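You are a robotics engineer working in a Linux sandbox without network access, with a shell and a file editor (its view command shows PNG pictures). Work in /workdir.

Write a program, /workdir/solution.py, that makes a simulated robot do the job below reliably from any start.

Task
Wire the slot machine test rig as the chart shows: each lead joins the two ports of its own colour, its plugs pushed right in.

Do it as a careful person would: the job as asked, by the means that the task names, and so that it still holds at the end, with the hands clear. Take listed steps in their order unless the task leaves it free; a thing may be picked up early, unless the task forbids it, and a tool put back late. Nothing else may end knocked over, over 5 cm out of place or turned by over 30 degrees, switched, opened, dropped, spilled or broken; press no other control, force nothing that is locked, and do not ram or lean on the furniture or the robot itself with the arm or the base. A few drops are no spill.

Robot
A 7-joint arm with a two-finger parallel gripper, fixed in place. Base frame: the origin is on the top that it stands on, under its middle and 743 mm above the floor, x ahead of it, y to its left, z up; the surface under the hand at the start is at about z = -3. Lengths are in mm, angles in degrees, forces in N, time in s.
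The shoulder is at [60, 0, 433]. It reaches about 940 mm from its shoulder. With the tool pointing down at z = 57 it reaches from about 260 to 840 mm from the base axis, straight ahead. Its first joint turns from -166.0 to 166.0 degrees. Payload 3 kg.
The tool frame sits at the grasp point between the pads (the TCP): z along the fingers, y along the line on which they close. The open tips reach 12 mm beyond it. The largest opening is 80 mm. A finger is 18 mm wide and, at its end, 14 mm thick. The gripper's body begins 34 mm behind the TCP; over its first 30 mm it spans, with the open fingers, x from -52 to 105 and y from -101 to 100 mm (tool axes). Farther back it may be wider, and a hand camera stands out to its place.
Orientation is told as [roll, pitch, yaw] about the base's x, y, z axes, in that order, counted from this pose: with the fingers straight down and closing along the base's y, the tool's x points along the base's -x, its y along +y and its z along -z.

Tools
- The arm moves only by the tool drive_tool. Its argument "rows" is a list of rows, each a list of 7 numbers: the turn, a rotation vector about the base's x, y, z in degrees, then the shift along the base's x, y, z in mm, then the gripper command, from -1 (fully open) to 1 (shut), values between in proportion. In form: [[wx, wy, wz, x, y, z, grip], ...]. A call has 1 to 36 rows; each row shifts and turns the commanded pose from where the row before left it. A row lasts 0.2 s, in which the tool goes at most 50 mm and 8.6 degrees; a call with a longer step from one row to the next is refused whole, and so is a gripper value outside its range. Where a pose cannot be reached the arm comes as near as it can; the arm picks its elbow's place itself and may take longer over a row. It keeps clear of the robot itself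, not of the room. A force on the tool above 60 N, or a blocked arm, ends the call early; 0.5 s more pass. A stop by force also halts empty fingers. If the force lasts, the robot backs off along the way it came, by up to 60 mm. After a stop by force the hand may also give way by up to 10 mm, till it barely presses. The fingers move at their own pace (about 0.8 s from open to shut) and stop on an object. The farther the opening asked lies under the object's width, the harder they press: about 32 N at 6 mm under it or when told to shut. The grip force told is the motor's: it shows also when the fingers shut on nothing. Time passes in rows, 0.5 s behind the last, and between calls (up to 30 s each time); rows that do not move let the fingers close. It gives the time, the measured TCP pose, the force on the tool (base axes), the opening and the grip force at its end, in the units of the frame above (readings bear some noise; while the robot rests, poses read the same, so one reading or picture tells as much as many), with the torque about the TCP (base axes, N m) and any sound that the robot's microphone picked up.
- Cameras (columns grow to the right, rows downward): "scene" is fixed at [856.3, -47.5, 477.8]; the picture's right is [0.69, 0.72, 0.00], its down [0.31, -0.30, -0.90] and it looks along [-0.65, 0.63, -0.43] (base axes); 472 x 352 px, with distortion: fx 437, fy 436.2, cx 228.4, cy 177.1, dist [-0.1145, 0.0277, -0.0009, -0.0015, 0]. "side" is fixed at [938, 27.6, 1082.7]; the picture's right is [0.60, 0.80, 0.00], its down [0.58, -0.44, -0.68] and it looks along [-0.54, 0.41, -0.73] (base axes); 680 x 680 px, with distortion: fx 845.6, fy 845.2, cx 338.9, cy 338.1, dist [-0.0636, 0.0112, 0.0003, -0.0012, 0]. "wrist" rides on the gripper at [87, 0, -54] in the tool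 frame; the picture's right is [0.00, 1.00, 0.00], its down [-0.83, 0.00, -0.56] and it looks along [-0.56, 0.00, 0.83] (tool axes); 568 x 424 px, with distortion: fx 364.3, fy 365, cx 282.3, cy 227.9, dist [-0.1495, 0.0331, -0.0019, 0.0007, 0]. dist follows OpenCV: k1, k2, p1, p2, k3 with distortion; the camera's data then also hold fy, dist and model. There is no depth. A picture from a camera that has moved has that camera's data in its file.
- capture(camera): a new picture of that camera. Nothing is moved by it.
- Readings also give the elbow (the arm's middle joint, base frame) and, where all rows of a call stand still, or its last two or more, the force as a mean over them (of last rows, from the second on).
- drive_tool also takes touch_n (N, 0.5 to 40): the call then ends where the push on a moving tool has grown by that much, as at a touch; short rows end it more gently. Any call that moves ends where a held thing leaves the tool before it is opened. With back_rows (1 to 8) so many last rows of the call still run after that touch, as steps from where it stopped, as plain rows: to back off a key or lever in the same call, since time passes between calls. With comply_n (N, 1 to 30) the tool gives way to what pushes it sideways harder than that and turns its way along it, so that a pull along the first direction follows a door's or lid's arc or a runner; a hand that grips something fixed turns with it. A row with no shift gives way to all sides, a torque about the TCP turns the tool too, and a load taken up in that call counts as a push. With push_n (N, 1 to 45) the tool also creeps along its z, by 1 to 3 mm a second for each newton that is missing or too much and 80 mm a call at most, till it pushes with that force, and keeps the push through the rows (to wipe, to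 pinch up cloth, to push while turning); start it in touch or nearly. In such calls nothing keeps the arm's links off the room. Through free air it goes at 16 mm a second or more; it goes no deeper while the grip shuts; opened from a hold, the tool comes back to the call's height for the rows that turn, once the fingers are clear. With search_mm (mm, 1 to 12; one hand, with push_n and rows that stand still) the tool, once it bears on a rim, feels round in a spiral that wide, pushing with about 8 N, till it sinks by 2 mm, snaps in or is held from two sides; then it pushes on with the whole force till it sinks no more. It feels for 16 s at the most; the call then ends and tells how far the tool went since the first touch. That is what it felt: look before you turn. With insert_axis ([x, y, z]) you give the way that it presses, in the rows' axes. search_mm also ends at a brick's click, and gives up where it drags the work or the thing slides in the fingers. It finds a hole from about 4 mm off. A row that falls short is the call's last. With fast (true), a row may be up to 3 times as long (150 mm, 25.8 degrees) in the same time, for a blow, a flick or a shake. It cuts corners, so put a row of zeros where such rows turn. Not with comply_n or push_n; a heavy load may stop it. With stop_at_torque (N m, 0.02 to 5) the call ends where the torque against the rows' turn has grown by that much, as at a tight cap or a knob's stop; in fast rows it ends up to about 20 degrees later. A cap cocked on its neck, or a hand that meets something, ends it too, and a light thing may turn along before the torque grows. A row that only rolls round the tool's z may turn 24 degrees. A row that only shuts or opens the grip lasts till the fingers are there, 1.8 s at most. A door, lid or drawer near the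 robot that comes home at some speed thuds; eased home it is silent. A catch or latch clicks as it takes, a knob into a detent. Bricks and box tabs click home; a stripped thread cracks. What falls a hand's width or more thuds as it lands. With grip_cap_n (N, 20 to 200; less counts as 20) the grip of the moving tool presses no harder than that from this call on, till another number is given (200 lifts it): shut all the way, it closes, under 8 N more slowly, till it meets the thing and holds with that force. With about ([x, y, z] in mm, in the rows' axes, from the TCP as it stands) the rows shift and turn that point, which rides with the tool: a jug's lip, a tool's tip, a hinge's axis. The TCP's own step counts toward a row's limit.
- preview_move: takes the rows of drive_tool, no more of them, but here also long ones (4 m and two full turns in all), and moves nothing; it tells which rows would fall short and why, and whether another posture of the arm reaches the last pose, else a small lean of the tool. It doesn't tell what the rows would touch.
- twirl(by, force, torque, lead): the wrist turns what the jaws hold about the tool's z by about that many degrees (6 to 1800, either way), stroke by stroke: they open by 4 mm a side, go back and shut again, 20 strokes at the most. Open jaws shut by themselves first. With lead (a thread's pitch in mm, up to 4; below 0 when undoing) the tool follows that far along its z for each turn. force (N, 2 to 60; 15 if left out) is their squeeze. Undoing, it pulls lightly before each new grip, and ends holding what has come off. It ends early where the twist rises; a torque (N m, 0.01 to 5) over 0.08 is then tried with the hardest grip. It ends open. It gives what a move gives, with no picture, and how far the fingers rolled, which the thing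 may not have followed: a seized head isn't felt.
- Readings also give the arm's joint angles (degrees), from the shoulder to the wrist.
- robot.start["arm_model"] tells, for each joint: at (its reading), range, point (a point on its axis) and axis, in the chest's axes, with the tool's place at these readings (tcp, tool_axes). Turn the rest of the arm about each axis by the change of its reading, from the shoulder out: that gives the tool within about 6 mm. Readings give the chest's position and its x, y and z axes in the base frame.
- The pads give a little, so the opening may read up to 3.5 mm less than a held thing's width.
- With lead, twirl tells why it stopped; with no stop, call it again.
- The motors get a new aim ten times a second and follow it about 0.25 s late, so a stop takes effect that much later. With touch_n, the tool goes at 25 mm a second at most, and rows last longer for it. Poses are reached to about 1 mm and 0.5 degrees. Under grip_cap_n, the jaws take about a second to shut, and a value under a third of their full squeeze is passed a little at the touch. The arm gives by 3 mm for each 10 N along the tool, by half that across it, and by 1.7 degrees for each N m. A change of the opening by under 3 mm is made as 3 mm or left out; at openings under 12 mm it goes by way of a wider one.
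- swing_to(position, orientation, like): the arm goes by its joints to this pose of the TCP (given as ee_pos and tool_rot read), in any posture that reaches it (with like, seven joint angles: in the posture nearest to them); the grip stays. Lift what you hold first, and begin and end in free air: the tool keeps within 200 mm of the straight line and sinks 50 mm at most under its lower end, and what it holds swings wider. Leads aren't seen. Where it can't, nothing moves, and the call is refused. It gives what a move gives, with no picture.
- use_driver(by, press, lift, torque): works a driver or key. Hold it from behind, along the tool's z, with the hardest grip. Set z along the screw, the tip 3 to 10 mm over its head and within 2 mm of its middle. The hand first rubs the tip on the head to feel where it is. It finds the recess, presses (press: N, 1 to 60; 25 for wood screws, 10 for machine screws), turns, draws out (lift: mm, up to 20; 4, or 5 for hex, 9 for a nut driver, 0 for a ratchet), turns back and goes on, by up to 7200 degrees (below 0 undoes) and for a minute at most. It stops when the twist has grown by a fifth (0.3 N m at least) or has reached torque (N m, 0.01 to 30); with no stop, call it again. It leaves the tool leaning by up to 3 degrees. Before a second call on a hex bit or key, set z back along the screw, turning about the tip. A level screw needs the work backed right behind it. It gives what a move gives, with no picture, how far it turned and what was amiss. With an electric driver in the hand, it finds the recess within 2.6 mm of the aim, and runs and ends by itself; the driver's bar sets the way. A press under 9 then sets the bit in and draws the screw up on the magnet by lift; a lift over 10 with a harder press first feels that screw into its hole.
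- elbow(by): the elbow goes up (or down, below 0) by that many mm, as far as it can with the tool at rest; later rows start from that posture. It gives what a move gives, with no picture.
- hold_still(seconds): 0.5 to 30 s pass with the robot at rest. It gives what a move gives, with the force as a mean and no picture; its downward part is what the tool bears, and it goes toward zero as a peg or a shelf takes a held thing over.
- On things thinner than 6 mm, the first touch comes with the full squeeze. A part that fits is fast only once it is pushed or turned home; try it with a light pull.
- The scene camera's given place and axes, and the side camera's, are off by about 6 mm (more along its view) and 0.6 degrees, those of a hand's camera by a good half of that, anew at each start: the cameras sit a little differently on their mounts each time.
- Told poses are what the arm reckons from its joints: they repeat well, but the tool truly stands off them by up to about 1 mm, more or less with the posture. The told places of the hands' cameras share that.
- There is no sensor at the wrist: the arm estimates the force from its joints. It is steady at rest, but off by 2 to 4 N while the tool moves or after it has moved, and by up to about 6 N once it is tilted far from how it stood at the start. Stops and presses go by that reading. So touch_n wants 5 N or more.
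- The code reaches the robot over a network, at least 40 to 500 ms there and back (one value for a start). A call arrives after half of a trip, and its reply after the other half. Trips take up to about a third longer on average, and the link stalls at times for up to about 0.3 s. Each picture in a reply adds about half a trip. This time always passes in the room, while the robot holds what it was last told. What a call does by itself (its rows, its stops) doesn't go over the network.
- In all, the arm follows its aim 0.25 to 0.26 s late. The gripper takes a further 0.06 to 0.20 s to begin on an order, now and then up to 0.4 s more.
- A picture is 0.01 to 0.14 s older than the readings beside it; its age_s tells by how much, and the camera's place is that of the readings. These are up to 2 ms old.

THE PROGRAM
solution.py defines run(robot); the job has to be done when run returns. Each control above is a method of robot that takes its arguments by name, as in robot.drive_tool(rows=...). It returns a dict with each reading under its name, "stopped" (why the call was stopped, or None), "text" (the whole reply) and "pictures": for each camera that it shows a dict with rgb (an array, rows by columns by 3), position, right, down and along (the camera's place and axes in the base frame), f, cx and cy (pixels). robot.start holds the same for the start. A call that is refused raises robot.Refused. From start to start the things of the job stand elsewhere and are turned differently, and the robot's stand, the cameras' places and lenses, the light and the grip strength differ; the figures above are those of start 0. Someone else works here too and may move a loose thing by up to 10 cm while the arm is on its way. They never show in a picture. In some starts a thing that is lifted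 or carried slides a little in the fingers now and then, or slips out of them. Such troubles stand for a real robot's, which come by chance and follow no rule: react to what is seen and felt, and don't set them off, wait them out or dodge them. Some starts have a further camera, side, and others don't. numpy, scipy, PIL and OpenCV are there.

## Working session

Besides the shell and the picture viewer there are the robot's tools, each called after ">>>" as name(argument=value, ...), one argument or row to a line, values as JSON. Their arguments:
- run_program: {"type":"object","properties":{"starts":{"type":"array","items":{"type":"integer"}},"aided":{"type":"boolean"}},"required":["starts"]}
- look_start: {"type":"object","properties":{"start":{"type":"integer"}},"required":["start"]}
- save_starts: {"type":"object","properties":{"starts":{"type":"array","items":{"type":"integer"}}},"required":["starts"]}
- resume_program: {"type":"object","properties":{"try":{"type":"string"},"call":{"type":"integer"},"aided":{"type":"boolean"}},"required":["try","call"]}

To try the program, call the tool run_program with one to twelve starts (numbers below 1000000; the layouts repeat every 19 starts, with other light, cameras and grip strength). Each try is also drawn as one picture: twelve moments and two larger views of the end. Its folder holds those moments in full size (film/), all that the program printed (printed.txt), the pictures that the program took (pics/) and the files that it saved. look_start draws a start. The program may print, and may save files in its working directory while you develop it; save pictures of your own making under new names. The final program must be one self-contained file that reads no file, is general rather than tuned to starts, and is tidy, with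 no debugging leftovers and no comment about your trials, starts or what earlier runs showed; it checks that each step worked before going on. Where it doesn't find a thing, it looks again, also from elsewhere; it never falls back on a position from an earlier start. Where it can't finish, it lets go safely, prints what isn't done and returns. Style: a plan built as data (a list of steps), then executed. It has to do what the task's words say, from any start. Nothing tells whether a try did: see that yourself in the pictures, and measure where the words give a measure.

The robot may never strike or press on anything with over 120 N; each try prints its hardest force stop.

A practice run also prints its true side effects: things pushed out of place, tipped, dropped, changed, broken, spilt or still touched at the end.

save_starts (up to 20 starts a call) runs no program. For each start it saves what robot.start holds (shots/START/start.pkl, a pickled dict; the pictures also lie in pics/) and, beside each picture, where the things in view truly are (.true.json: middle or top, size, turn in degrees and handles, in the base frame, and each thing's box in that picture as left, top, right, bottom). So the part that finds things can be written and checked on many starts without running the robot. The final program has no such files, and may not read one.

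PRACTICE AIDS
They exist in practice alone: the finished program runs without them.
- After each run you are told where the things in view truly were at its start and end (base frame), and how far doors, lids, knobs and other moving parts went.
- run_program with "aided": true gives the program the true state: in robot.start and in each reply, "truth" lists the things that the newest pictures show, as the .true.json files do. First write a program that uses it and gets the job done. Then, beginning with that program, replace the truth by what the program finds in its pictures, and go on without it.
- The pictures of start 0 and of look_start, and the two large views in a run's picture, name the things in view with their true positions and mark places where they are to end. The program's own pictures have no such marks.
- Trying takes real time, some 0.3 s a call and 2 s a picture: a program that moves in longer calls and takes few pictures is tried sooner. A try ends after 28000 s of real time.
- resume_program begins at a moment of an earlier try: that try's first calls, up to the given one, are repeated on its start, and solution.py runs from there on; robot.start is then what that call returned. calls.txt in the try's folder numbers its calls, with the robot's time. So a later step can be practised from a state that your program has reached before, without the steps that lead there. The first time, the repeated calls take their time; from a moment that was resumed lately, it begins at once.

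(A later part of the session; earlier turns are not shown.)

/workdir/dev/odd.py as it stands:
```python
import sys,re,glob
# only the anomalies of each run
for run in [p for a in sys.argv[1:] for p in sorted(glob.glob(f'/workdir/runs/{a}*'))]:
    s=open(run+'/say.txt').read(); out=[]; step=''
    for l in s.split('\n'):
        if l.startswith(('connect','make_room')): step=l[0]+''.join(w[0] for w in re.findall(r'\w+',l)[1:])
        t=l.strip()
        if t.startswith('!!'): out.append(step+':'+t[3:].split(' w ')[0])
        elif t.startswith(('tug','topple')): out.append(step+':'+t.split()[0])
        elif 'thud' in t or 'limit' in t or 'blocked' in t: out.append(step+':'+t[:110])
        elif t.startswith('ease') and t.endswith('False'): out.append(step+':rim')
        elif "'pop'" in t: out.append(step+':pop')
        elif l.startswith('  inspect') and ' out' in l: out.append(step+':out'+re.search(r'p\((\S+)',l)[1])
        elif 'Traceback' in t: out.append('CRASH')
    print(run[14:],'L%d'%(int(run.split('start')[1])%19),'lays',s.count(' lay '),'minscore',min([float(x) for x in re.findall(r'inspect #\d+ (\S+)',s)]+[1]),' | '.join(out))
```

>>> run_program(
  starts=[7600,7601,7602,7604,7606,7609,7612,7613,7615,7617,7618],
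)

```text
start 7600: the program ran to its end; ended at 567 s after 455 calls; force stops 0; side effects: none; picture: runs/040_start7600/film.png
truly, at the start (base frame, mm): red lead middle [324.0, 369.0, -1.0]; red plug middle [188.0, 473.0, 4.0], turned 111.0 degrees; red plug middle [281.0, 183.0, 4.0], turned 130.0 degrees; yellow lead middle [324.0, 387.0, 2.0]; yellow plug middle [265.0, 459.0, 5.0], turned 79.0 degrees; yellow plug middle [254.0, 305.0, 4.0], turned 121.0 degrees; green lead middle [223.0, 619.0, 0.0]; green plug middle [147.0, 574.0, 4.0], turned 81.0 degrees; green plug middle [165.0, 654.0, 4.0], turned 117.0 degrees; blue lead middle [229.0, 682.0, -1.0]; blue plug middle [193.0, 532.0, 4.0], turned 96.0 degrees; blue plug middle [75.0, 808.0, 4.0], turned 76.0 degrees; salami baguette middle [340.0, -95.0, 20.0], turned 108.0 degrees
truly, at the end (base frame, mm): red lead middle [267.0, 307.0, 7.0]; red plug middle [147.0, 446.0, 26.0], turned 103.0 degrees; red plug middle [220.0, 134.0, 27.0], turned 103.0 degrees; yellow lead middle [236.0, 348.0, 20.0]; yellow plug middle [156.0, 399.0, 26.0], turned 103.0 degrees; yellow plug middle [186.0, 270.0, 27.0], turned 103.0 degrees; green lead middle [173.0, 618.0, 21.0]; green plug middle [123.0, 539.0, 27.0], turned 103.0 degrees; green plug middle [93.0, 669.0, 27.0], turned 103.0 degrees; blue lead middle [183.0, 670.0, 8.0]; blue plug middle [136.0, 493.0, 26.0], turned 103.0 degrees; blue plug middle [64.0, 805.0, 27.0], turned 102.0 degrees
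truly, parts that move: white pizza box inner wall turns from 90 (shut) to 0 (open) degrees: 0 at the start, 0 to 0 on the way, 0 at the end
All eight plugs are in.

start 7601: the program ran to its end; ended at 666 s after 556 calls; force stops 0; side effects: none; picture: runs/040_start7601/film.png
truly, at the start (base frame, mm): red lead middle [333.0, -329.0, -3.0]; red plug middle [514.0, -217.0, 2.0], turned -31.0 degrees; red plug middle [188.0, -272.0, 2.0], turned -14.0 degrees; yellow lead middle [280.0, -278.0, -2.0]; yellow plug middle [360.0, -219.0, 2.0], turned -37.0 degrees; yellow plug middle [245.0, -205.0, 2.0], turned -15.0 degrees; green lead middle [722.0, -231.0, 4.0]; green plug middle [667.0, -165.0, 2.0], turned 6.0 degrees; green plug middle [758.0, -166.0, 5.0], turned 1.0 degrees; blue lead middle [731.0, -205.0, -2.0]; blue plug middle [551.0, -135.0, 2.0], turned 34.0 degrees; blue plug middle [856.0, -84.0, 2.0], turned 6.0 degrees
truly, at the end (base frame, mm): red lead middle [355.0, -238.0, 6.0]; red plug middle [492.0, -123.0, 25.0], turned 11.0 degrees; red plug middle [177.0, -184.0, 25.0], turned 11.0 degrees; yellow lead middle [393.0, -208.0, 16.0]; yellow plug middle [445.0, -131.0, 24.0], turned 10.0 degrees; yellow plug middle [315.0, -156.0, 24.0], turned 11.0 degrees; green lead middle [669.0, -148.0, 15.0]; green plug middle [587.0, -104.0, 25.0], turned 12.0 degrees; green plug middle [716.0, -78.0, 25.0], turned 10.0 degrees; blue lead middle [717.0, -155.0, 8.0]; blue plug middle [540.0, -115.0, 25.0], turned 12.0 degrees; blue plug middle [853.0, -55.0, 24.0], turned 7.0 degrees
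All eight plugs are in.

start 7602: the program ran to its end; ended at 607 s after 502 calls; force stops 0; side effects: none; picture: runs/040_start7602/film.png
truly, at the start (base frame, mm): red lead middle [341.0, -395.0, 0.0]; red plug middle [548.0, -391.0, 4.0], turned -48.0 degrees; red plug middle [133.0, -315.0, 4.0], turned 47.0 degrees; yellow lead middle [345.0, -333.0, 0.0]; yellow plug middle [395.0, -267.0, 4.0], turned 8.0 degrees; yellow plug middle [287.0, -260.0, 4.0], turned 4.0 degrees; green lead middle [630.0, -358.0, 3.0]; green plug middle [556.0, -306.0, 5.0], turned 13.0 degrees; green plug middle [699.0, -278.0, 4.0], turned -16.0 degrees; blue lead middle [668.0, -348.0, 0.0]; blue plug middle [511.0, -257.0, 4.0], turned 5.0 degrees; blue plug middle [827.0, -253.0, 4.0], turned -8.0 degrees
truly, at the end (base frame, mm): red lead middle [330.0, -301.0, 9.0]; red plug middle [490.0, -221.0, 27.0], turned -1.0 degrees; red plug middle [169.0, -219.0, 27.0], turned 0.0 degrees; yellow lead middle [375.0, -284.0, 22.0]; yellow plug middle [442.0, -219.0, 27.0], turned -1.0 degrees; yellow plug middle [309.0, -218.0, 27.0], turned 0.0 degrees; green lead middle [653.0, -286.0, 22.0]; green plug middle [587.0, -220.0, 27.0], turned 1.0 degrees; green plug middle [719.0, -220.0, 27.0], turned 0.0 degrees; blue lead middle [703.0, -308.0, 9.0]; blue plug middle [538.0, -221.0, 27.0], turned 0.0 degrees; blue plug middle [858.0, -223.0, 27.0], turned -3.0 degrees; wiring chart middle [609.0, 97.0, 130.0], turned -12.0 degrees
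truly, parts that move: white pizza box inner wall turns from 90 (shut) to 0 (open) degrees: 0 at the start, 0 to 0 on the way, 0 at the end
All eight plugs are in.

start 7604: the program ran to its end; ended at 588 s after 442 calls; force stops 0; side effects: none; picture: runs/040_start7604/film.png
truly, at the start (base frame, mm): red lead middle [236.0, -447.0, -8.0]; red plug middle [381.0, -366.0, -2.0], turned 5.0 degrees; red plug middle [113.0, -341.0, -2.0], turned -25.0 degrees; yellow lead middle [280.0, -348.0, -6.0]; yellow plug middle [301.0, -271.0, -2.0], turned 33.0 degrees; yellow plug middle [211.0, -295.0, -2.0], turned 14.0 degrees; green lead middle [613.0, -410.0, -6.0]; green plug middle [560.0, -336.0, -2.0], turned 1.0 degrees; green plug middle [675.0, -344.0, -2.0], turned -7.0 degrees; blue lead middle [609.0, -433.0, -7.0]; blue plug middle [466.0, -360.0, -2.0], turned -31.0 degrees; blue plug middle [780.0, -351.0, -2.0], turned -3.0 degrees; wiring chart middle [572.0, 15.0, 124.0], turned -3.0 degrees
truly, at the end (base frame, mm): red lead middle [267.0, -346.0, 3.0]; red plug middle [430.0, -270.0, 21.0], turned -4.0 degrees; red plug middle [110.0, -249.0, 21.0], turned -4.0 degrees; yellow lead middle [311.0, -326.0, 16.0]; yellow plug middle [382.0, -265.0, 21.0], turned -4.0 degrees; yellow plug middle [250.0, -256.0, 21.0], turned -4.0 degrees; green lead middle [588.0, -344.0, 15.0]; green plug middle [527.0, -274.0, 21.0], turned -4.0 degrees; green plug middle [659.0, -283.0, 21.0], turned -4.0 degrees; blue lead middle [640.0, -371.0, 2.0]; blue plug middle [478.0, -273.0, 21.0], turned -4.0 degrees; blue plug middle [798.0, -294.0, 21.0], turned -6.0 degrees; wiring chart middle [572.0, 15.0, 124.0], turned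 -3.0 degrees
truly, parts that move: white pizza box inner wall turns from 90 (shut) to 0 (open) degrees: 0 at the start, 0 to 0 on the way, 0 at the end
All eight plugs are in.

start 7606: the program ran to its end; ended at 468 s after 352 calls; force stops 0; side effects: none; picture: runs/040_start7606/film.png
truly, at the start (base frame, mm): red lead middle [518.0, 481.0, -7.0]; red plug middle [333.0, 444.0, -2.0], turned 129.0 degrees; red plug middle [588.0, 355.0, -2.0], turned 129.0 degrees; yellow lead middle [498.0, 422.0, -6.0]; yellow plug middle [414.0, 415.0, -2.0], turned 146.0 degrees; yellow plug middle [495.0, 327.0, -2.0], turned 139.0 degrees; green lead middle [143.0, 398.0, -6.0]; green plug middle [234.0, 366.0, -2.0], turned -142.0 degrees; green plug middle [68.0, 314.0, -2.0], turned 143.0 degrees; blue lead middle [93.0, 463.0, -7.0]; blue plug middle [243.0, 422.0, -2.0], turned 145.0 degrees; blue plug middle [-52.0, 352.0, -2.0], turned -165.0 degrees
truly, at the end (base frame, mm): red lead middle [468.0, 391.0, 1.0]; red plug middle [326.0, 290.0, 21.0], turned -173.0 degrees; red plug middle [645.0, 329.0, 21.0], turned -173.0 degrees; yellow lead middle [433.0, 367.0, 14.0]; yellow plug middle [374.0, 294.0, 21.0], turned -173.0 degrees; yellow plug middle [506.0, 310.0, 21.0], turned -173.0 degrees; green lead middle [161.0, 334.0, 12.0]; green plug middle [231.0, 277.0, 20.0], turned -173.0 degrees; green plug middle [99.0, 261.0, 21.0], turned -173.0 degrees; blue lead middle [101.0, 352.0, 2.0]; blue plug middle [279.0, 284.0, 20.0], turned -174.0 degrees; blue plug middle [-40.0, 246.0, 21.0], turned -173.0 degrees
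truly, parts that move: white pizza box inner wall turns from 90 (shut) to 0 (open) degrees: 0 at the start, 0 to 0 on the way, 0 at the end
All eight plugs are in.

start 7609: the program ran to its end; ended at 618 s after 515 calls; force stops 0; side effects: none; picture: runs/040_start7609/film.png
truly, at the start (base frame, mm): red lead middle [200.0, -473.0, -1.0]; red plug middle [336.0, -464.0, 6.0], turned 3.0 degrees; red plug middle [88.0, -299.0, 6.0], turned 4.0 degrees; yellow lead middle [208.0, -427.0, 1.0]; yellow plug middle [275.0, -407.0, 6.0], turned -22.0 degrees; yellow plug middle [221.0, -334.0, 6.0], turned -39.0 degrees; green lead middle [544.0, -493.0, 1.0]; green plug middle [511.0, -429.0, 6.0], turned -3.0 degrees; green plug middle [622.0, -434.0, 6.0], turned -62.0 degrees; blue lead middle [539.0, -529.0, 1.0]; blue plug middle [388.0, -397.0, 6.0], turned 19.0 degrees; blue plug middle [720.0, -487.0, 6.0], turned -27.0 degrees; wiring chart middle [407.0, -39.0, 131.0], turned -27.0 degrees
truly, at the end (base frame, mm): red lead middle [214.0, -372.0, 10.0]; red plug middle [390.0, -320.0, 28.0], turned -11.0 degrees; red plug middle [75.0, -258.0, 28.0], turned -11.0 degrees; yellow lead middle [265.0, -360.0, 23.0]; yellow plug middle [343.0, -309.0, 28.0], turned -11.0 degrees; yellow plug middle [213.0, -283.0, 28.0], turned -11.0 degrees; green lead middle [534.0, -413.0, 18.0]; green plug middle [485.0, -337.0, 28.0], turned -10.0 degrees; green plug middle [615.0, -362.0, 29.0], turned -11.0 degrees; blue lead middle [580.0, -442.0, 9.0]; blue plug middle [437.0, -329.0, 28.0], turned -11.0 degrees; blue plug middle [752.0, -391.0, 28.0], turned -11.0 degrees; wiring chart middle [407.0, -39.0, 131.0], turned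 -27.0 degrees
truly, parts that move: white pizza box inner wall turns from 90 (shut) to 0 (open) degrees: 0 at the start, 0 to 0 on the way, 0 at the end
All eight plugs are in.

start 7612: the program ran to its end; ended at 691 s after 550 calls; force stops 0; side effects: none; picture: runs/040_start7612/film.png
truly, at the start (base frame, mm): red lead middle [309.0, -400.0, -7.0]; red plug middle [425.0, -236.0, -2.0], turned 6.0 degrees; red plug middle [165.0, -383.0, -2.0], turned -2.0 degrees; yellow lead middle [330.0, -333.0, -6.0]; yellow plug middle [372.0, -261.0, -2.0], turned 12.0 degrees; yellow plug middle [294.0, -269.0, -2.0], turned -21.0 degrees; green lead middle [689.0, -290.0, -6.0]; green plug middle [638.0, -229.0, -2.0], turned 2.0 degrees; green plug middle [693.0, -219.0, -2.0], turned 39.0 degrees; blue lead middle [647.0, -378.0, -7.0]; blue plug middle [494.0, -368.0, -2.0], turned -10.0 degrees; blue plug middle [795.0, -227.0, -2.0], turned -11.0 degrees; wiring chart middle [516.0, 118.0, 124.0], turned 8.0 degrees
truly, at the end (base frame, mm): red lead middle [308.0, -316.0, 3.0]; red plug middle [462.0, -222.0, 21.0], turned 3.0 degrees; red plug middle [142.0, -238.0, 21.0], turned 3.0 degrees; yellow lead middle [351.0, -291.0, 15.0]; yellow plug middle [414.0, -223.0, 21.0], turned 3.0 degrees; yellow plug middle [282.0, -229.0, 21.0], turned 3.0 degrees; green lead middle [628.0, -278.0, 15.0]; green plug middle [558.0, -216.0, 21.0], turned 3.0 degrees; green plug middle [691.0, -209.0, 21.0], turned 3.0 degrees; blue lead middle [682.0, -299.0, 3.0]; blue plug middle [510.0, -220.0, 21.0], turned 3.0 degrees; blue plug middle [831.0, -204.0, 21.0], turned 2.0 degrees
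truly, parts that move: white pizza box inner wall turns from 90 (shut) to 0 (open) degrees: 0 at the start, 0 to 0 on the way, 0 at the end
All eight plugs are in.

start 7613: the program ran to its end; ended at 1436 s after 4287 calls; force stops 0; side effects: none; picture: runs/040_start7613/film.png
truly, at the start (base frame, mm): red lead middle [449.0, 293.0, -3.0]; red plug middle [308.0, 392.0, 3.0], turned 104.0 degrees; red plug middle [386.0, 138.0, 3.0], turned 122.0 degrees; yellow lead middle [391.0, 297.0, -1.0]; yellow plug middle [317.0, 337.0, 3.0], turned 99.0 degrees; yellow plug middle [326.0, 271.0, 3.0], turned 69.0 degrees; green lead middle [418.0, 544.0, -1.0]; green plug middle [344.0, 528.0, 3.0], turned 45.0 degrees; green plug middle [378.0, 631.0, 3.0], turned 61.0 degrees; blue lead middle [474.0, 514.0, -3.0]; blue plug middle [304.0, 452.0, 3.0], turned 48.0 degrees; blue plug middle [482.0, 687.0, 3.0], turned 48.0 degrees
truly, at the end (base frame, mm): red lead middle [339.0, 238.0, 7.0]; red plug middle [284.0, 414.0, 26.0], turned 80.0 degrees; red plug middle [232.0, 97.0, 26.0], turned 81.0 degrees; yellow lead middle [328.0, 290.0, 20.0]; yellow plug middle [274.0, 367.0, 26.0], turned 81.0 degrees; yellow plug middle [253.0, 236.0, 26.0], turned 81.0 degrees; green lead middle [373.0, 566.0, 19.0]; green plug middle [298.0, 509.0, 26.0], turned 81.0 degrees; green plug middle [319.0, 641.0, 26.0], turned 81.0 degrees; blue lead middle [417.0, 557.0, 3.0]; blue plug middle [297.0, 453.0, 26.0], turned 65.0 degrees; blue plug middle [332.0, 651.0, 3.0], turned 109.0 degrees; wiring chart middle [-33.0, 463.0, 128.0], turned 90.0 degrees
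truly, parts that move: white pizza box inner wall turns from 90 (shut) to 0 (open) degrees: 0 at the start, 0 to 0 on the way, 0 at the end
Not done: the blue plug at the hub; it came out again
Not done: the blue plug at the unit; the plug cannot be reached

start 7615: the program ran to its end; ended at 559 s after 388 calls; force stops 0; side effects: none; picture: runs/040_start7615/film.png
truly, at the start (base frame, mm): red lead middle [264.0, -432.0, -4.0]; red plug middle [379.0, -358.0, 0.0], turned 44.0 degrees; red plug middle [58.0, -362.0, 0.0], turned 50.0 degrees; yellow lead middle [201.0, -374.0, -4.0]; yellow plug middle [249.0, -301.0, 0.0], turned 0.0 degrees; yellow plug middle [169.0, -308.0, 0.0], turned -18.0 degrees; green lead middle [577.0, -401.0, -4.0]; green plug middle [504.0, -318.0, 0.0], turned 28.0 degrees; green plug middle [664.0, -361.0, 0.0], turned -31.0 degrees; blue lead middle [617.0, -400.0, -3.0]; blue plug middle [451.0, -295.0, 0.0], turned 10.0 degrees; blue plug middle [791.0, -335.0, 0.0], turned -10.0 degrees
truly, at the end (base frame, mm): red lead middle [240.0, -338.0, 5.0]; red plug middle [407.0, -257.0, 23.0], turned -2.0 degrees; red plug middle [86.0, -247.0, 23.0], turned -2.0 degrees; yellow lead middle [292.0, -318.0, 16.0]; yellow plug middle [359.0, -254.0, 23.0], turned -2.0 degrees; yellow plug middle [227.0, -250.0, 22.0], turned 0.0 degrees; green lead middle [568.0, -327.0, 17.0]; green plug middle [503.0, -259.0, 23.0], turned -2.0 degrees; green plug middle [636.0, -263.0, 23.0], turned -2.0 degrees; blue lead middle [612.0, -350.0, 5.0]; blue plug middle [455.0, -259.0, 23.0], turned -2.0 degrees; blue plug middle [776.0, -269.0, 23.0], turned -2.0 degrees; wiring chart middle [527.0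, 81.0, 126.0], turned 6.0 degrees
truly, parts that move: white pizza box left front ear turns from 90 (shut) to 0 (open) degrees: -0 at the start, -0 to -0 on the way, -0 at the end; white pizza box front wall turns from 90 (shut) to 0 (open) degrees: -0 at the start, -0 to -0 on the way, -0 at the end
All eight plugs are in.

start 7617: the program ran to its end; ended at 596 s after 466 calls; force stops 0; side effects: none; picture: runs/040_start7617/film.png
truly, at the start (base frame, mm): red lead middle [289.0, -410.0, -5.0]; red plug middle [475.0, -415.0, 0.0], turned -35.0 degrees; red plug middle [136.0, -254.0, 0.0], turned 22.0 degrees; yellow lead middle [339.0, -384.0, -5.0]; yellow plug middle [420.0, -317.0, 0.0], turned -19.0 degrees; yellow plug middle [254.0, -324.0, 0.0], turned 25.0 degrees; green lead middle [614.0, -359.0, -5.0]; green plug middle [597.0, -278.0, 0.0], turned -36.0 degrees; green plug middle [659.0, -312.0, 0.0], turned 19.0 degrees; blue lead middle [619.0, -383.0, -5.0]; blue plug middle [535.0, -257.0, 0.0], turned -51.0 degrees; blue plug middle [768.0, -334.0, 0.0], turned -3.0 degrees
truly, at the end (base frame, mm): red lead middle [291.0, -334.0, 4.0]; red plug middle [454.0, -251.0, 22.0], turned -1.0 degrees; red plug middle [133.0, -246.0, 23.0], turned -1.0 degrees; yellow lead middle [338.0, -314.0, 17.0]; yellow plug middle [406.0, -249.0, 23.0], turned -2.0 degrees; yellow plug middle [274.0, -247.0, 23.0], turned -1.0 degrees; green lead middle [615.0, -317.0, 15.0]; green plug middle [550.0, -251.0, 23.0], turned -1.0 degrees; green plug middle [683.0, -253.0, 23.0], turned -1.0 degrees; blue lead middle [669.0, -342.0, 5.0]; blue plug middle [503.0, -252.0, 23.0], turned 0.0 degrees; blue plug middle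 [822.0, -257.0, 22.0], turned -5.0 degrees; wiring chart middle [552.0, 66.0, 125.0], turned 10.0 degrees
truly, parts that move: white pizza box inner wall turns from 90 (shut) to 0 (open) degrees: 0 at the start, 0 to 0 on the way, 0 at the end
All eight plugs are in.

start 7618: the program ran to its end; ended at 591 s after 459 calls; force stops 0; side effects: none; picture: runs/040_start7618/film.png
truly, at the start (base frame, mm): red lead middle [261.0, -409.0, -4.0]; red plug middle [393.0, -343.0, 1.0], turned 15.0 degrees; red plug middle [97.0, -287.0, 1.0], turned 36.0 degrees; yellow lead middle [341.0, -442.0, 0.0]; yellow plug middle [382.0, -377.0, 2.0], turned 13.0 degrees; yellow plug middle [288.0, -367.0, 1.0], turned 5.0 degrees; green lead middle [622.0, -414.0, -3.0]; green plug middle [524.0, -384.0, 1.0], turned 39.0 degrees; green plug middle [702.0, -331.0, 1.0], turned -30.0 degrees; blue lead middle [549.0, -464.0, -4.0]; blue plug middle [503.0, -326.0, 1.0], turned -51.0 degrees; blue plug middle [728.0, -443.0, 1.0], turned -51.0 degrees; wiring chart middle [602.0, -5.0, 126.0], turned 6.0 degrees
truly, at the end (base frame, mm): red lead middle [257.0, -349.0, 5.0]; red plug middle [429.0, -278.0, 24.0], turned -5.0 degrees; red plug middle [109.0, -252.0, 24.0], turned -4.0 degrees; yellow lead middle [309.0, -333.0, 18.0]; yellow plug middle [381.0, -273.0, 24.0], turned -5.0 degrees; yellow plug middle [249.0, -262.0, 24.0], turned -5.0 degrees; green lead middle [586.0, -356.0, 18.0]; green plug middle [525.0, -284.0, 24.0], turned -5.0 degrees; green plug middle [657.0, -295.0, 24.0], turned -5.0 degrees; blue lead middle [634.0, -382.0, 5.0]; blue plug middle [477.0, -283.0, 23.0], turned -5.0 degrees; blue plug middle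 [797.0, -309.0, 24.0], turned -5.0 degrees; wiring chart middle [602.0, -5.0, 126.0], turned 6.0 degrees
truly, parts that move: white pizza box inner wall turns from 90 (shut) to 0 (open) degrees: 0 at the start, 0 to 0 on the way, 0 at the end
All eight plugs are in.
```

```bash
cd /workdir && ls && ls runs | tail -30 && python3 dev/odd.py 040 | cut -c1-400 | head -120
```

```text
__pycache__
build.sh
dev
final.py
pics
runs
shots
solution.py
src
src_c4
src_c5
start0
035_start5704
035_start5706
035_start5709
035_start5713
036_start5701
037_start5701
038_start5701
038_start5712
038_start5713
038_start5717
038_start5718
039_start7603
039_start7605
039_start7607
039_start7608
039_start7610
039_start7611
039_start7614
039_start7616
040_start7600
040_start7601
040_start7602
040_start7604
040_start7606
040_start7609
040_start7612
040_start7613
040_start7615
040_start7617
040_start7618
040_start7600 L0 lays 1 minscore 0.68 cbu:take #58 the fingers did not close on the plug alone
040_start7601 L1 lays 4 minscore 0.61 cbu:regrip #122 the plug fell out
040_start7602 L2 lays 2 minscore 0.52 
040_start7604 L4 lays 2 minscore 0.56 
040_start7606 L6 lays 1 minscore 0.66 
040_start7609 L9 lays 2 minscore 0.64 crh:rim | cbu:out-0.8
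040_start7612 L12 lays 2 minscore 0.65 cbu:pull #153 the plug did not come outTraceback (most recent call last):
  File "/workdir/dev/odd.py", line 15, in <module>
    print(run[14:],'L%d'%(int(run.split('start')[1])%19),'lays',s.count(' lay '),'minscore',min([float(x) for x in re.findall(r'inspect #\d+ (\S+)',s)]+[1]),' | '.join(out))
                                                                                                 ~~~~~^^^
ValueError: could not convert string to float: 'there'
```

```bash
cd /workdir && wc -l src/*.py && cat src/c_arm.py
```

```text
  127 src/a_geometry.py
  410 src/b_vision.py
  235 src/c_arm.py
  745 src/d_job.py
   56 src/e_plan.py
 1573 total


# ---------------------------------------------------------------- the arm

CAMERA = np.array([87.0, 0.0, -54.0])
CAMERA_TILT = 34.0
GAPE = 27.0
LIGHT, FIRM = 20, 200
PALM = np.concatenate([skin(low, high, 12) for low, high in (
    ((-21, -101, -100), (21, 101, -34)), ((-28, -50, -100), (28, 50, -60)), ((-52, -25, -83), (-27, 25, -47)),
    ((70, -18, -85), (110, 18, -47)), ((20, -18, -90), (70, 18, -62)))])
FINGER = np.concatenate([skin((-9, 0, -10), (9, 14, 12), 4), skin((-10, 0, -34), (10, 25, -12), 8)])


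def fingers(width):
    finger = FINGER + [0, width / 2, 0]
    return np.r_[finger, finger * [1, -1, 1]]


def clearance(hand, boxes, width=GAPE):
    points = hand.apply(np.r_[PALM, fingers(width)])
    return min((box.distance(points).min() for box in boxes if box.distance(hand.pos) < 170), default=np.inf)


def viewpoint(target, axes, distance, angle=CAMERA_TILT):
    """The hand's pose that has a point at a distance from the camera and at an angle to the fingers."""
    sight = np.array([-np.sin(np.radians(angle)), 0, np.cos(np.radians(angle))])
    return Pose(target - axes @ (CAMERA + distance * sight), axes)


class Arm:
    """Moves between poses of the tool, and tells which poses can be reached."""

    def __init__(self, robot):
        self.robot = robot
        self.reading = robot.start
        self.model = {key: np.array(value, float) for key, value in robot.start["arm_model"].items()}
        self.chest = np.array(robot.start["chest position"], float)
        self.shoulder = self.chest + self.model["point"][1]
        self.grip = -1.0
        self.squeeze = FIRM
        self.aim = None
        self.sounds = ""

    width = property(lambda self: self.reading["gripper_width"])
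    force = property(lambda self: np.array(self.reading["wrist_force"], float))

    @property
    def pose(self):
        spin = Rotation.from_euler("xyz", self.reading["tool_rot"], degrees=True).as_matrix()
        return Pose(self.reading["ee_pos"], spin @ hand_axes(180))

    def forward(self, joints):
        spin, shift = np.tile(np.eye(3), (len(joints), 1, 1)), np.tile(self.chest, (len(joints), 1))
        points, axes = [], []
        for point, axis, angle in zip(self.model["point"], self.model["axis"], (joints - self.model["at"]).T):
            points.append(spin @ point + shift)
            axes.append(spin @ axis)
            spin = spin @ turn(axis / np.linalg.norm(axis), angle)
            shift = points[-1] - spin @ point
        tcp, tool = spin @ self.model["tcp"] + shift, spin @ self.model["tool_axes"].T
        return tcp, tool, np.stack(points, 1), np.stack(axes, 1)

    def reachable(self, poses):
        """Which poses the arm takes with its elbow up, not swung back, and room left in every joint."""
        places, frames = np.array([pose.pos for pose in poses]), np.array([pose.axes for pose in poses])
        out = places - self.shoulder
        joints = np.tile([0.0, 35, 0, 115, 0, 35, 0], (len(poses), 1))
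        joints[:, 0] = np.degrees(np.arctan2(out[:, 1], out[:, 0]))
        joints[:, 6] = wrap(joints[:, 0] - np.degrees(np.arctan2(frames[:, 1, 1], frames[:, 0, 1])) + 135) - 45
        for _ in range(25):
            tcp, tool, points, axes = self.forward(joints)
            twist = Rotation.from_matrix(frames @ tool.transpose(0, 2, 1)).as_rotvec()
            error = np.c_[places - tcp, 300 * twist, -20 * np.radians(joints[:, 2])]
            upright = np.broadcast_to(20 * np.eye(7)[:, 2:3], (len(poses), 7, 1))
            slopes = np.concatenate([np.cross(axes, tcp[:, None] - points), 300 * axes, upright], 2)
            change = np.linalg.solve(slopes @ slopes.transpose(0, 2, 1) + 300 * np.eye(7), slopes @ error[..., None])
            joints += np.clip(np.degrees(change[..., 0]), -15, 15)
            joints[:, 3] = np.maximum(joints[:, 3], 36)
        room = np.minimum(joints - self.model["range"][:, 0], self.model["range"][:, 1] - joints)
        there = np.linalg.norm(error[:, :6], axis=1) < 1.0
        return there & (joints[:, 1] > -22) & (room > [10, 2, 10, 2, 10, 4, 10]).all(1)

    def rows(self, poses, step, pace):
        """Rows through poses, turning the way that keeps the last joint in the middle of its range."""
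        here, wrist, rows = self.pose, self.reading["joint angles"][6], []
        for there in poses:
            wrist += wrap(bearing(there.pos - self.shoulder) - bearing(here.pos - self.shoulder))
            yaw = wrap(bearing(there.axes[:, 1]) - bearing(here.axes[:, 1]))
            if abs(yaw) > 30:
                yaw = min((yaw - 360, yaw, yaw + 360), key=lambda yaw: abs(wrist - yaw - self.model["range"][6].mean()))
            tip = Rotation.from_matrix(turn(UP, -yaw) @ there.axes @ here.axes.T).as_rotvec(degrees=True)
            shift = there.pos - here.pos
            count = int(np.ceil(max(1, np.linalg.norm(shift) / step, (abs(yaw) + np.linalg.norm(tip)) / pace)))
            spins = [Rotation.from_matrix(turn(UP, yaw * k / count) @ turn(tip, k / count)) for k in range(count + 1)]
            rows += [[*(b * a.inv()).as_rotvec(degrees=True).tolist(), *(shift / count).tolist(), self.grip]
                     for a, b in zip(spins, spins[1:])]
            here, wrist = there, wrist - yaw
        return rows

    def allows(self, *poses):
        """Whether the robot itself finds nothing against a way through these poses."""
        try:
            return "would fall short" not in self.robot.preview_move(rows=self.rows(poses, 200, 60)[:36])
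        except self.robot.Refused:
            return False

    def drive(self, rows, **options):
        """Runs rows. Gives why they were stopped, or None."""
        for first in range(0, len(rows), 36):
            self.reading = self.robot.drive_tool(rows=rows[first:first + 36], grip_cap_n=self.squeeze, **options)
            self.sounds += str(self.reading.get("heard", ""))
            if self.reading["stopped"]:
                return self.reading["stopped"]
        return None

    def move(self, *poses, step=40.0, pace=7.0, **options):
        return self.drive(self.rows(poses, step, pace), **options)

    def strain(self, spin, shift):
        """Moves the arm's aim, which lies ahead of the tool while it pushes."""
        aim = self.aim or self.pose
        stopped = self.drive([[*spin.tolist(), *shift.tolist(), self.grip]])
        self.aim = None if stopped else Pose(aim.pos + shift, turn(spin, 1) @ aim.axes)
        return stopped

    def relax(self):
        """Takes the aim back to where the tool is."""
        if self.aim:
            row = np.r_[rotation_between(self.aim.axes, self.pose.axes), self.pose.pos - self.aim.pos]
            self.drive([[*(0.19 * row).tolist(), self.grip]] * 5)
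        self.aim = None

    def stay(self, count=1, **options):
        return self.drive([[0, 0, 0, 0, 0, 0, self.grip]] * count, **options)

    def open(self, width):
        grip = 1 - width / 40.0
        if grip != self.grip:
            self.grip = grip
            self.stay()

    def picture(self, camera="wrist"):
        return self.robot.capture(camera=camera)["pictures"][camera]


# ---------------------------------------------------------------- grasps

class Grasp(namedtuple("Grasp", "lean roll flip along rise yaw")):
    """A way to take a lying plug by its sides.

    The hand leans back over the cable, rolls about the plug and, flipped, has its camera at the rear.
    The TCP lies `along` ahead of the body's middle, and the fingers end `rise` higher than they could.
    Where room is short, the hand comes down askew by `yaw`.
    """

    span, taper, freedom = BODY[1], 0.0, HELD
    gape = property(lambda self: GAPE + 0.45 * abs(self.yaw))
    closing = property(lambda self: self.hold)
    entry = property(lambda self: self.landing + 35 * UP)

    @property
    @functools.cache
    def hold(self):
        """The hand's pose in the plug's axes."""
        lean, roll = np.radians([abs(self.lean), abs(self.roll)])
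        reach = 12 * np.cos(lean) + 9 * np.sin(lean)
        tip = 14 * np.sin(roll) + max(0.0, 1.2 - abs(self.roll) / 12) + self.rise
        half = self.span / 2 + 1.5 * np.sin(roll)
        side = half * np.cos(roll) - reach * np.sin(roll) - self.span / 2
        height = tip + half * np.sin(roll) + reach * np.cos(roll) - BODY[2] / 2
        axes = hand_axes(self.yaw, self.lean, self.roll) @ turn(UP, 180 * self.flip)
        return Pose([self.along, np.sign(self.roll) * side, height], axes)

    @property
    def landing(self):
        """Where the open fingers come down."""
        return self.hold + (self.gape - self.span) / 2 * np.sin(np.radians(abs(self.roll))) * UP

    @property
    def squeeze(self):
        """A hard grip of a rolled hand would twist the plug out."""
        return LIGHT if abs(self.roll) > 7 else FIRM

    @property
    def firm(self):
        """Whether it keeps the plug level and bears the push into a port."""
        return not self.yaw and not self.roll and -10 <= self.along <= 4 and self.lean >= 0

    @property
    def cost(self):
        lean = abs(self.lean - 22) / 12 if not self.roll else 1.5 + abs(self.lean) / 6
        place = abs(self.along + 4) / 4 + 0.4 * self.rise
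        return lean + place + abs(self.roll) / 2.5 + 5 * self.flip + abs(self.yaw) / 3


class CableGrasp(Grasp):
    """A way to take a cable from the table."""

    span, gape, squeeze = CABLE, 17.0, LIGHT
    cost = property(lambda self: abs(self.lean) / 3 + abs(self.roll))


class RearGrasp(namedtuple("RearGrasp", "roll flip")):
    """A way to hold a plug in a port by its round strain relief.

    The fingers bear on the back of the body, and the hand may roll, which takes it farther.
    """

    span, taper, freedom, gape, squeeze = RELIEF, 3.7, HELD_BEHIND, 18.0, FIRM
    landing = property(lambda self: self.hold + [-3, 0, 0])
    closing = property(lambda self: self.hold + [0.7, 0, 0])
    entry = property(lambda self: self.landing + -20 * self.hold.axes[:, 2])

    @property
    def hold(self):
        axes = hand_axes(0, 0, self.roll) @ turn(UP, 180 * self.flip)
        return Pose([-BODY[0] / 2 - 9, 0, 0] - 4 * axes[:, 2], axes)


def either_way(*angles):
    return [side * angle for angle in angles for side in (1, -1)]


def all_grasps():
    rolls = [0] + either_way(3, 6, 9, 12, 15, 18, 21)
    square = itertools.product((-12, 0, 6, 14, 22, 30, 38), rolls, (0, 1), (-4, -9, 2, 9, -14, -19), (0, 4.5), [0])
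    askew = itertools.product((0, 14, 30), [0] + either_way(6, 12, 16), [0], (-4, -12), (0, 4.5), either_way(12, 24))
    grasps = [Grasp(*values) for values in itertools.chain(square, askew)]
    return sorted((grasp for grasp in grasps if not grasp.rise or abs(grasp.roll) < 8), key=lambda grasp: grasp.cost)


GRASPS = all_grasps()
CABLE_GRASPS = [CableGrasp(lean, 0, flip, 0, -1.6, 0) for lean in (0, 6, -6, 14, -14) for flip in (0, 1)]
REAR_GRASPS = [RearGrasp(roll, flip) for flip in (0, 1) for roll in [0] + either_way(*range(4, 31, 2))]
```

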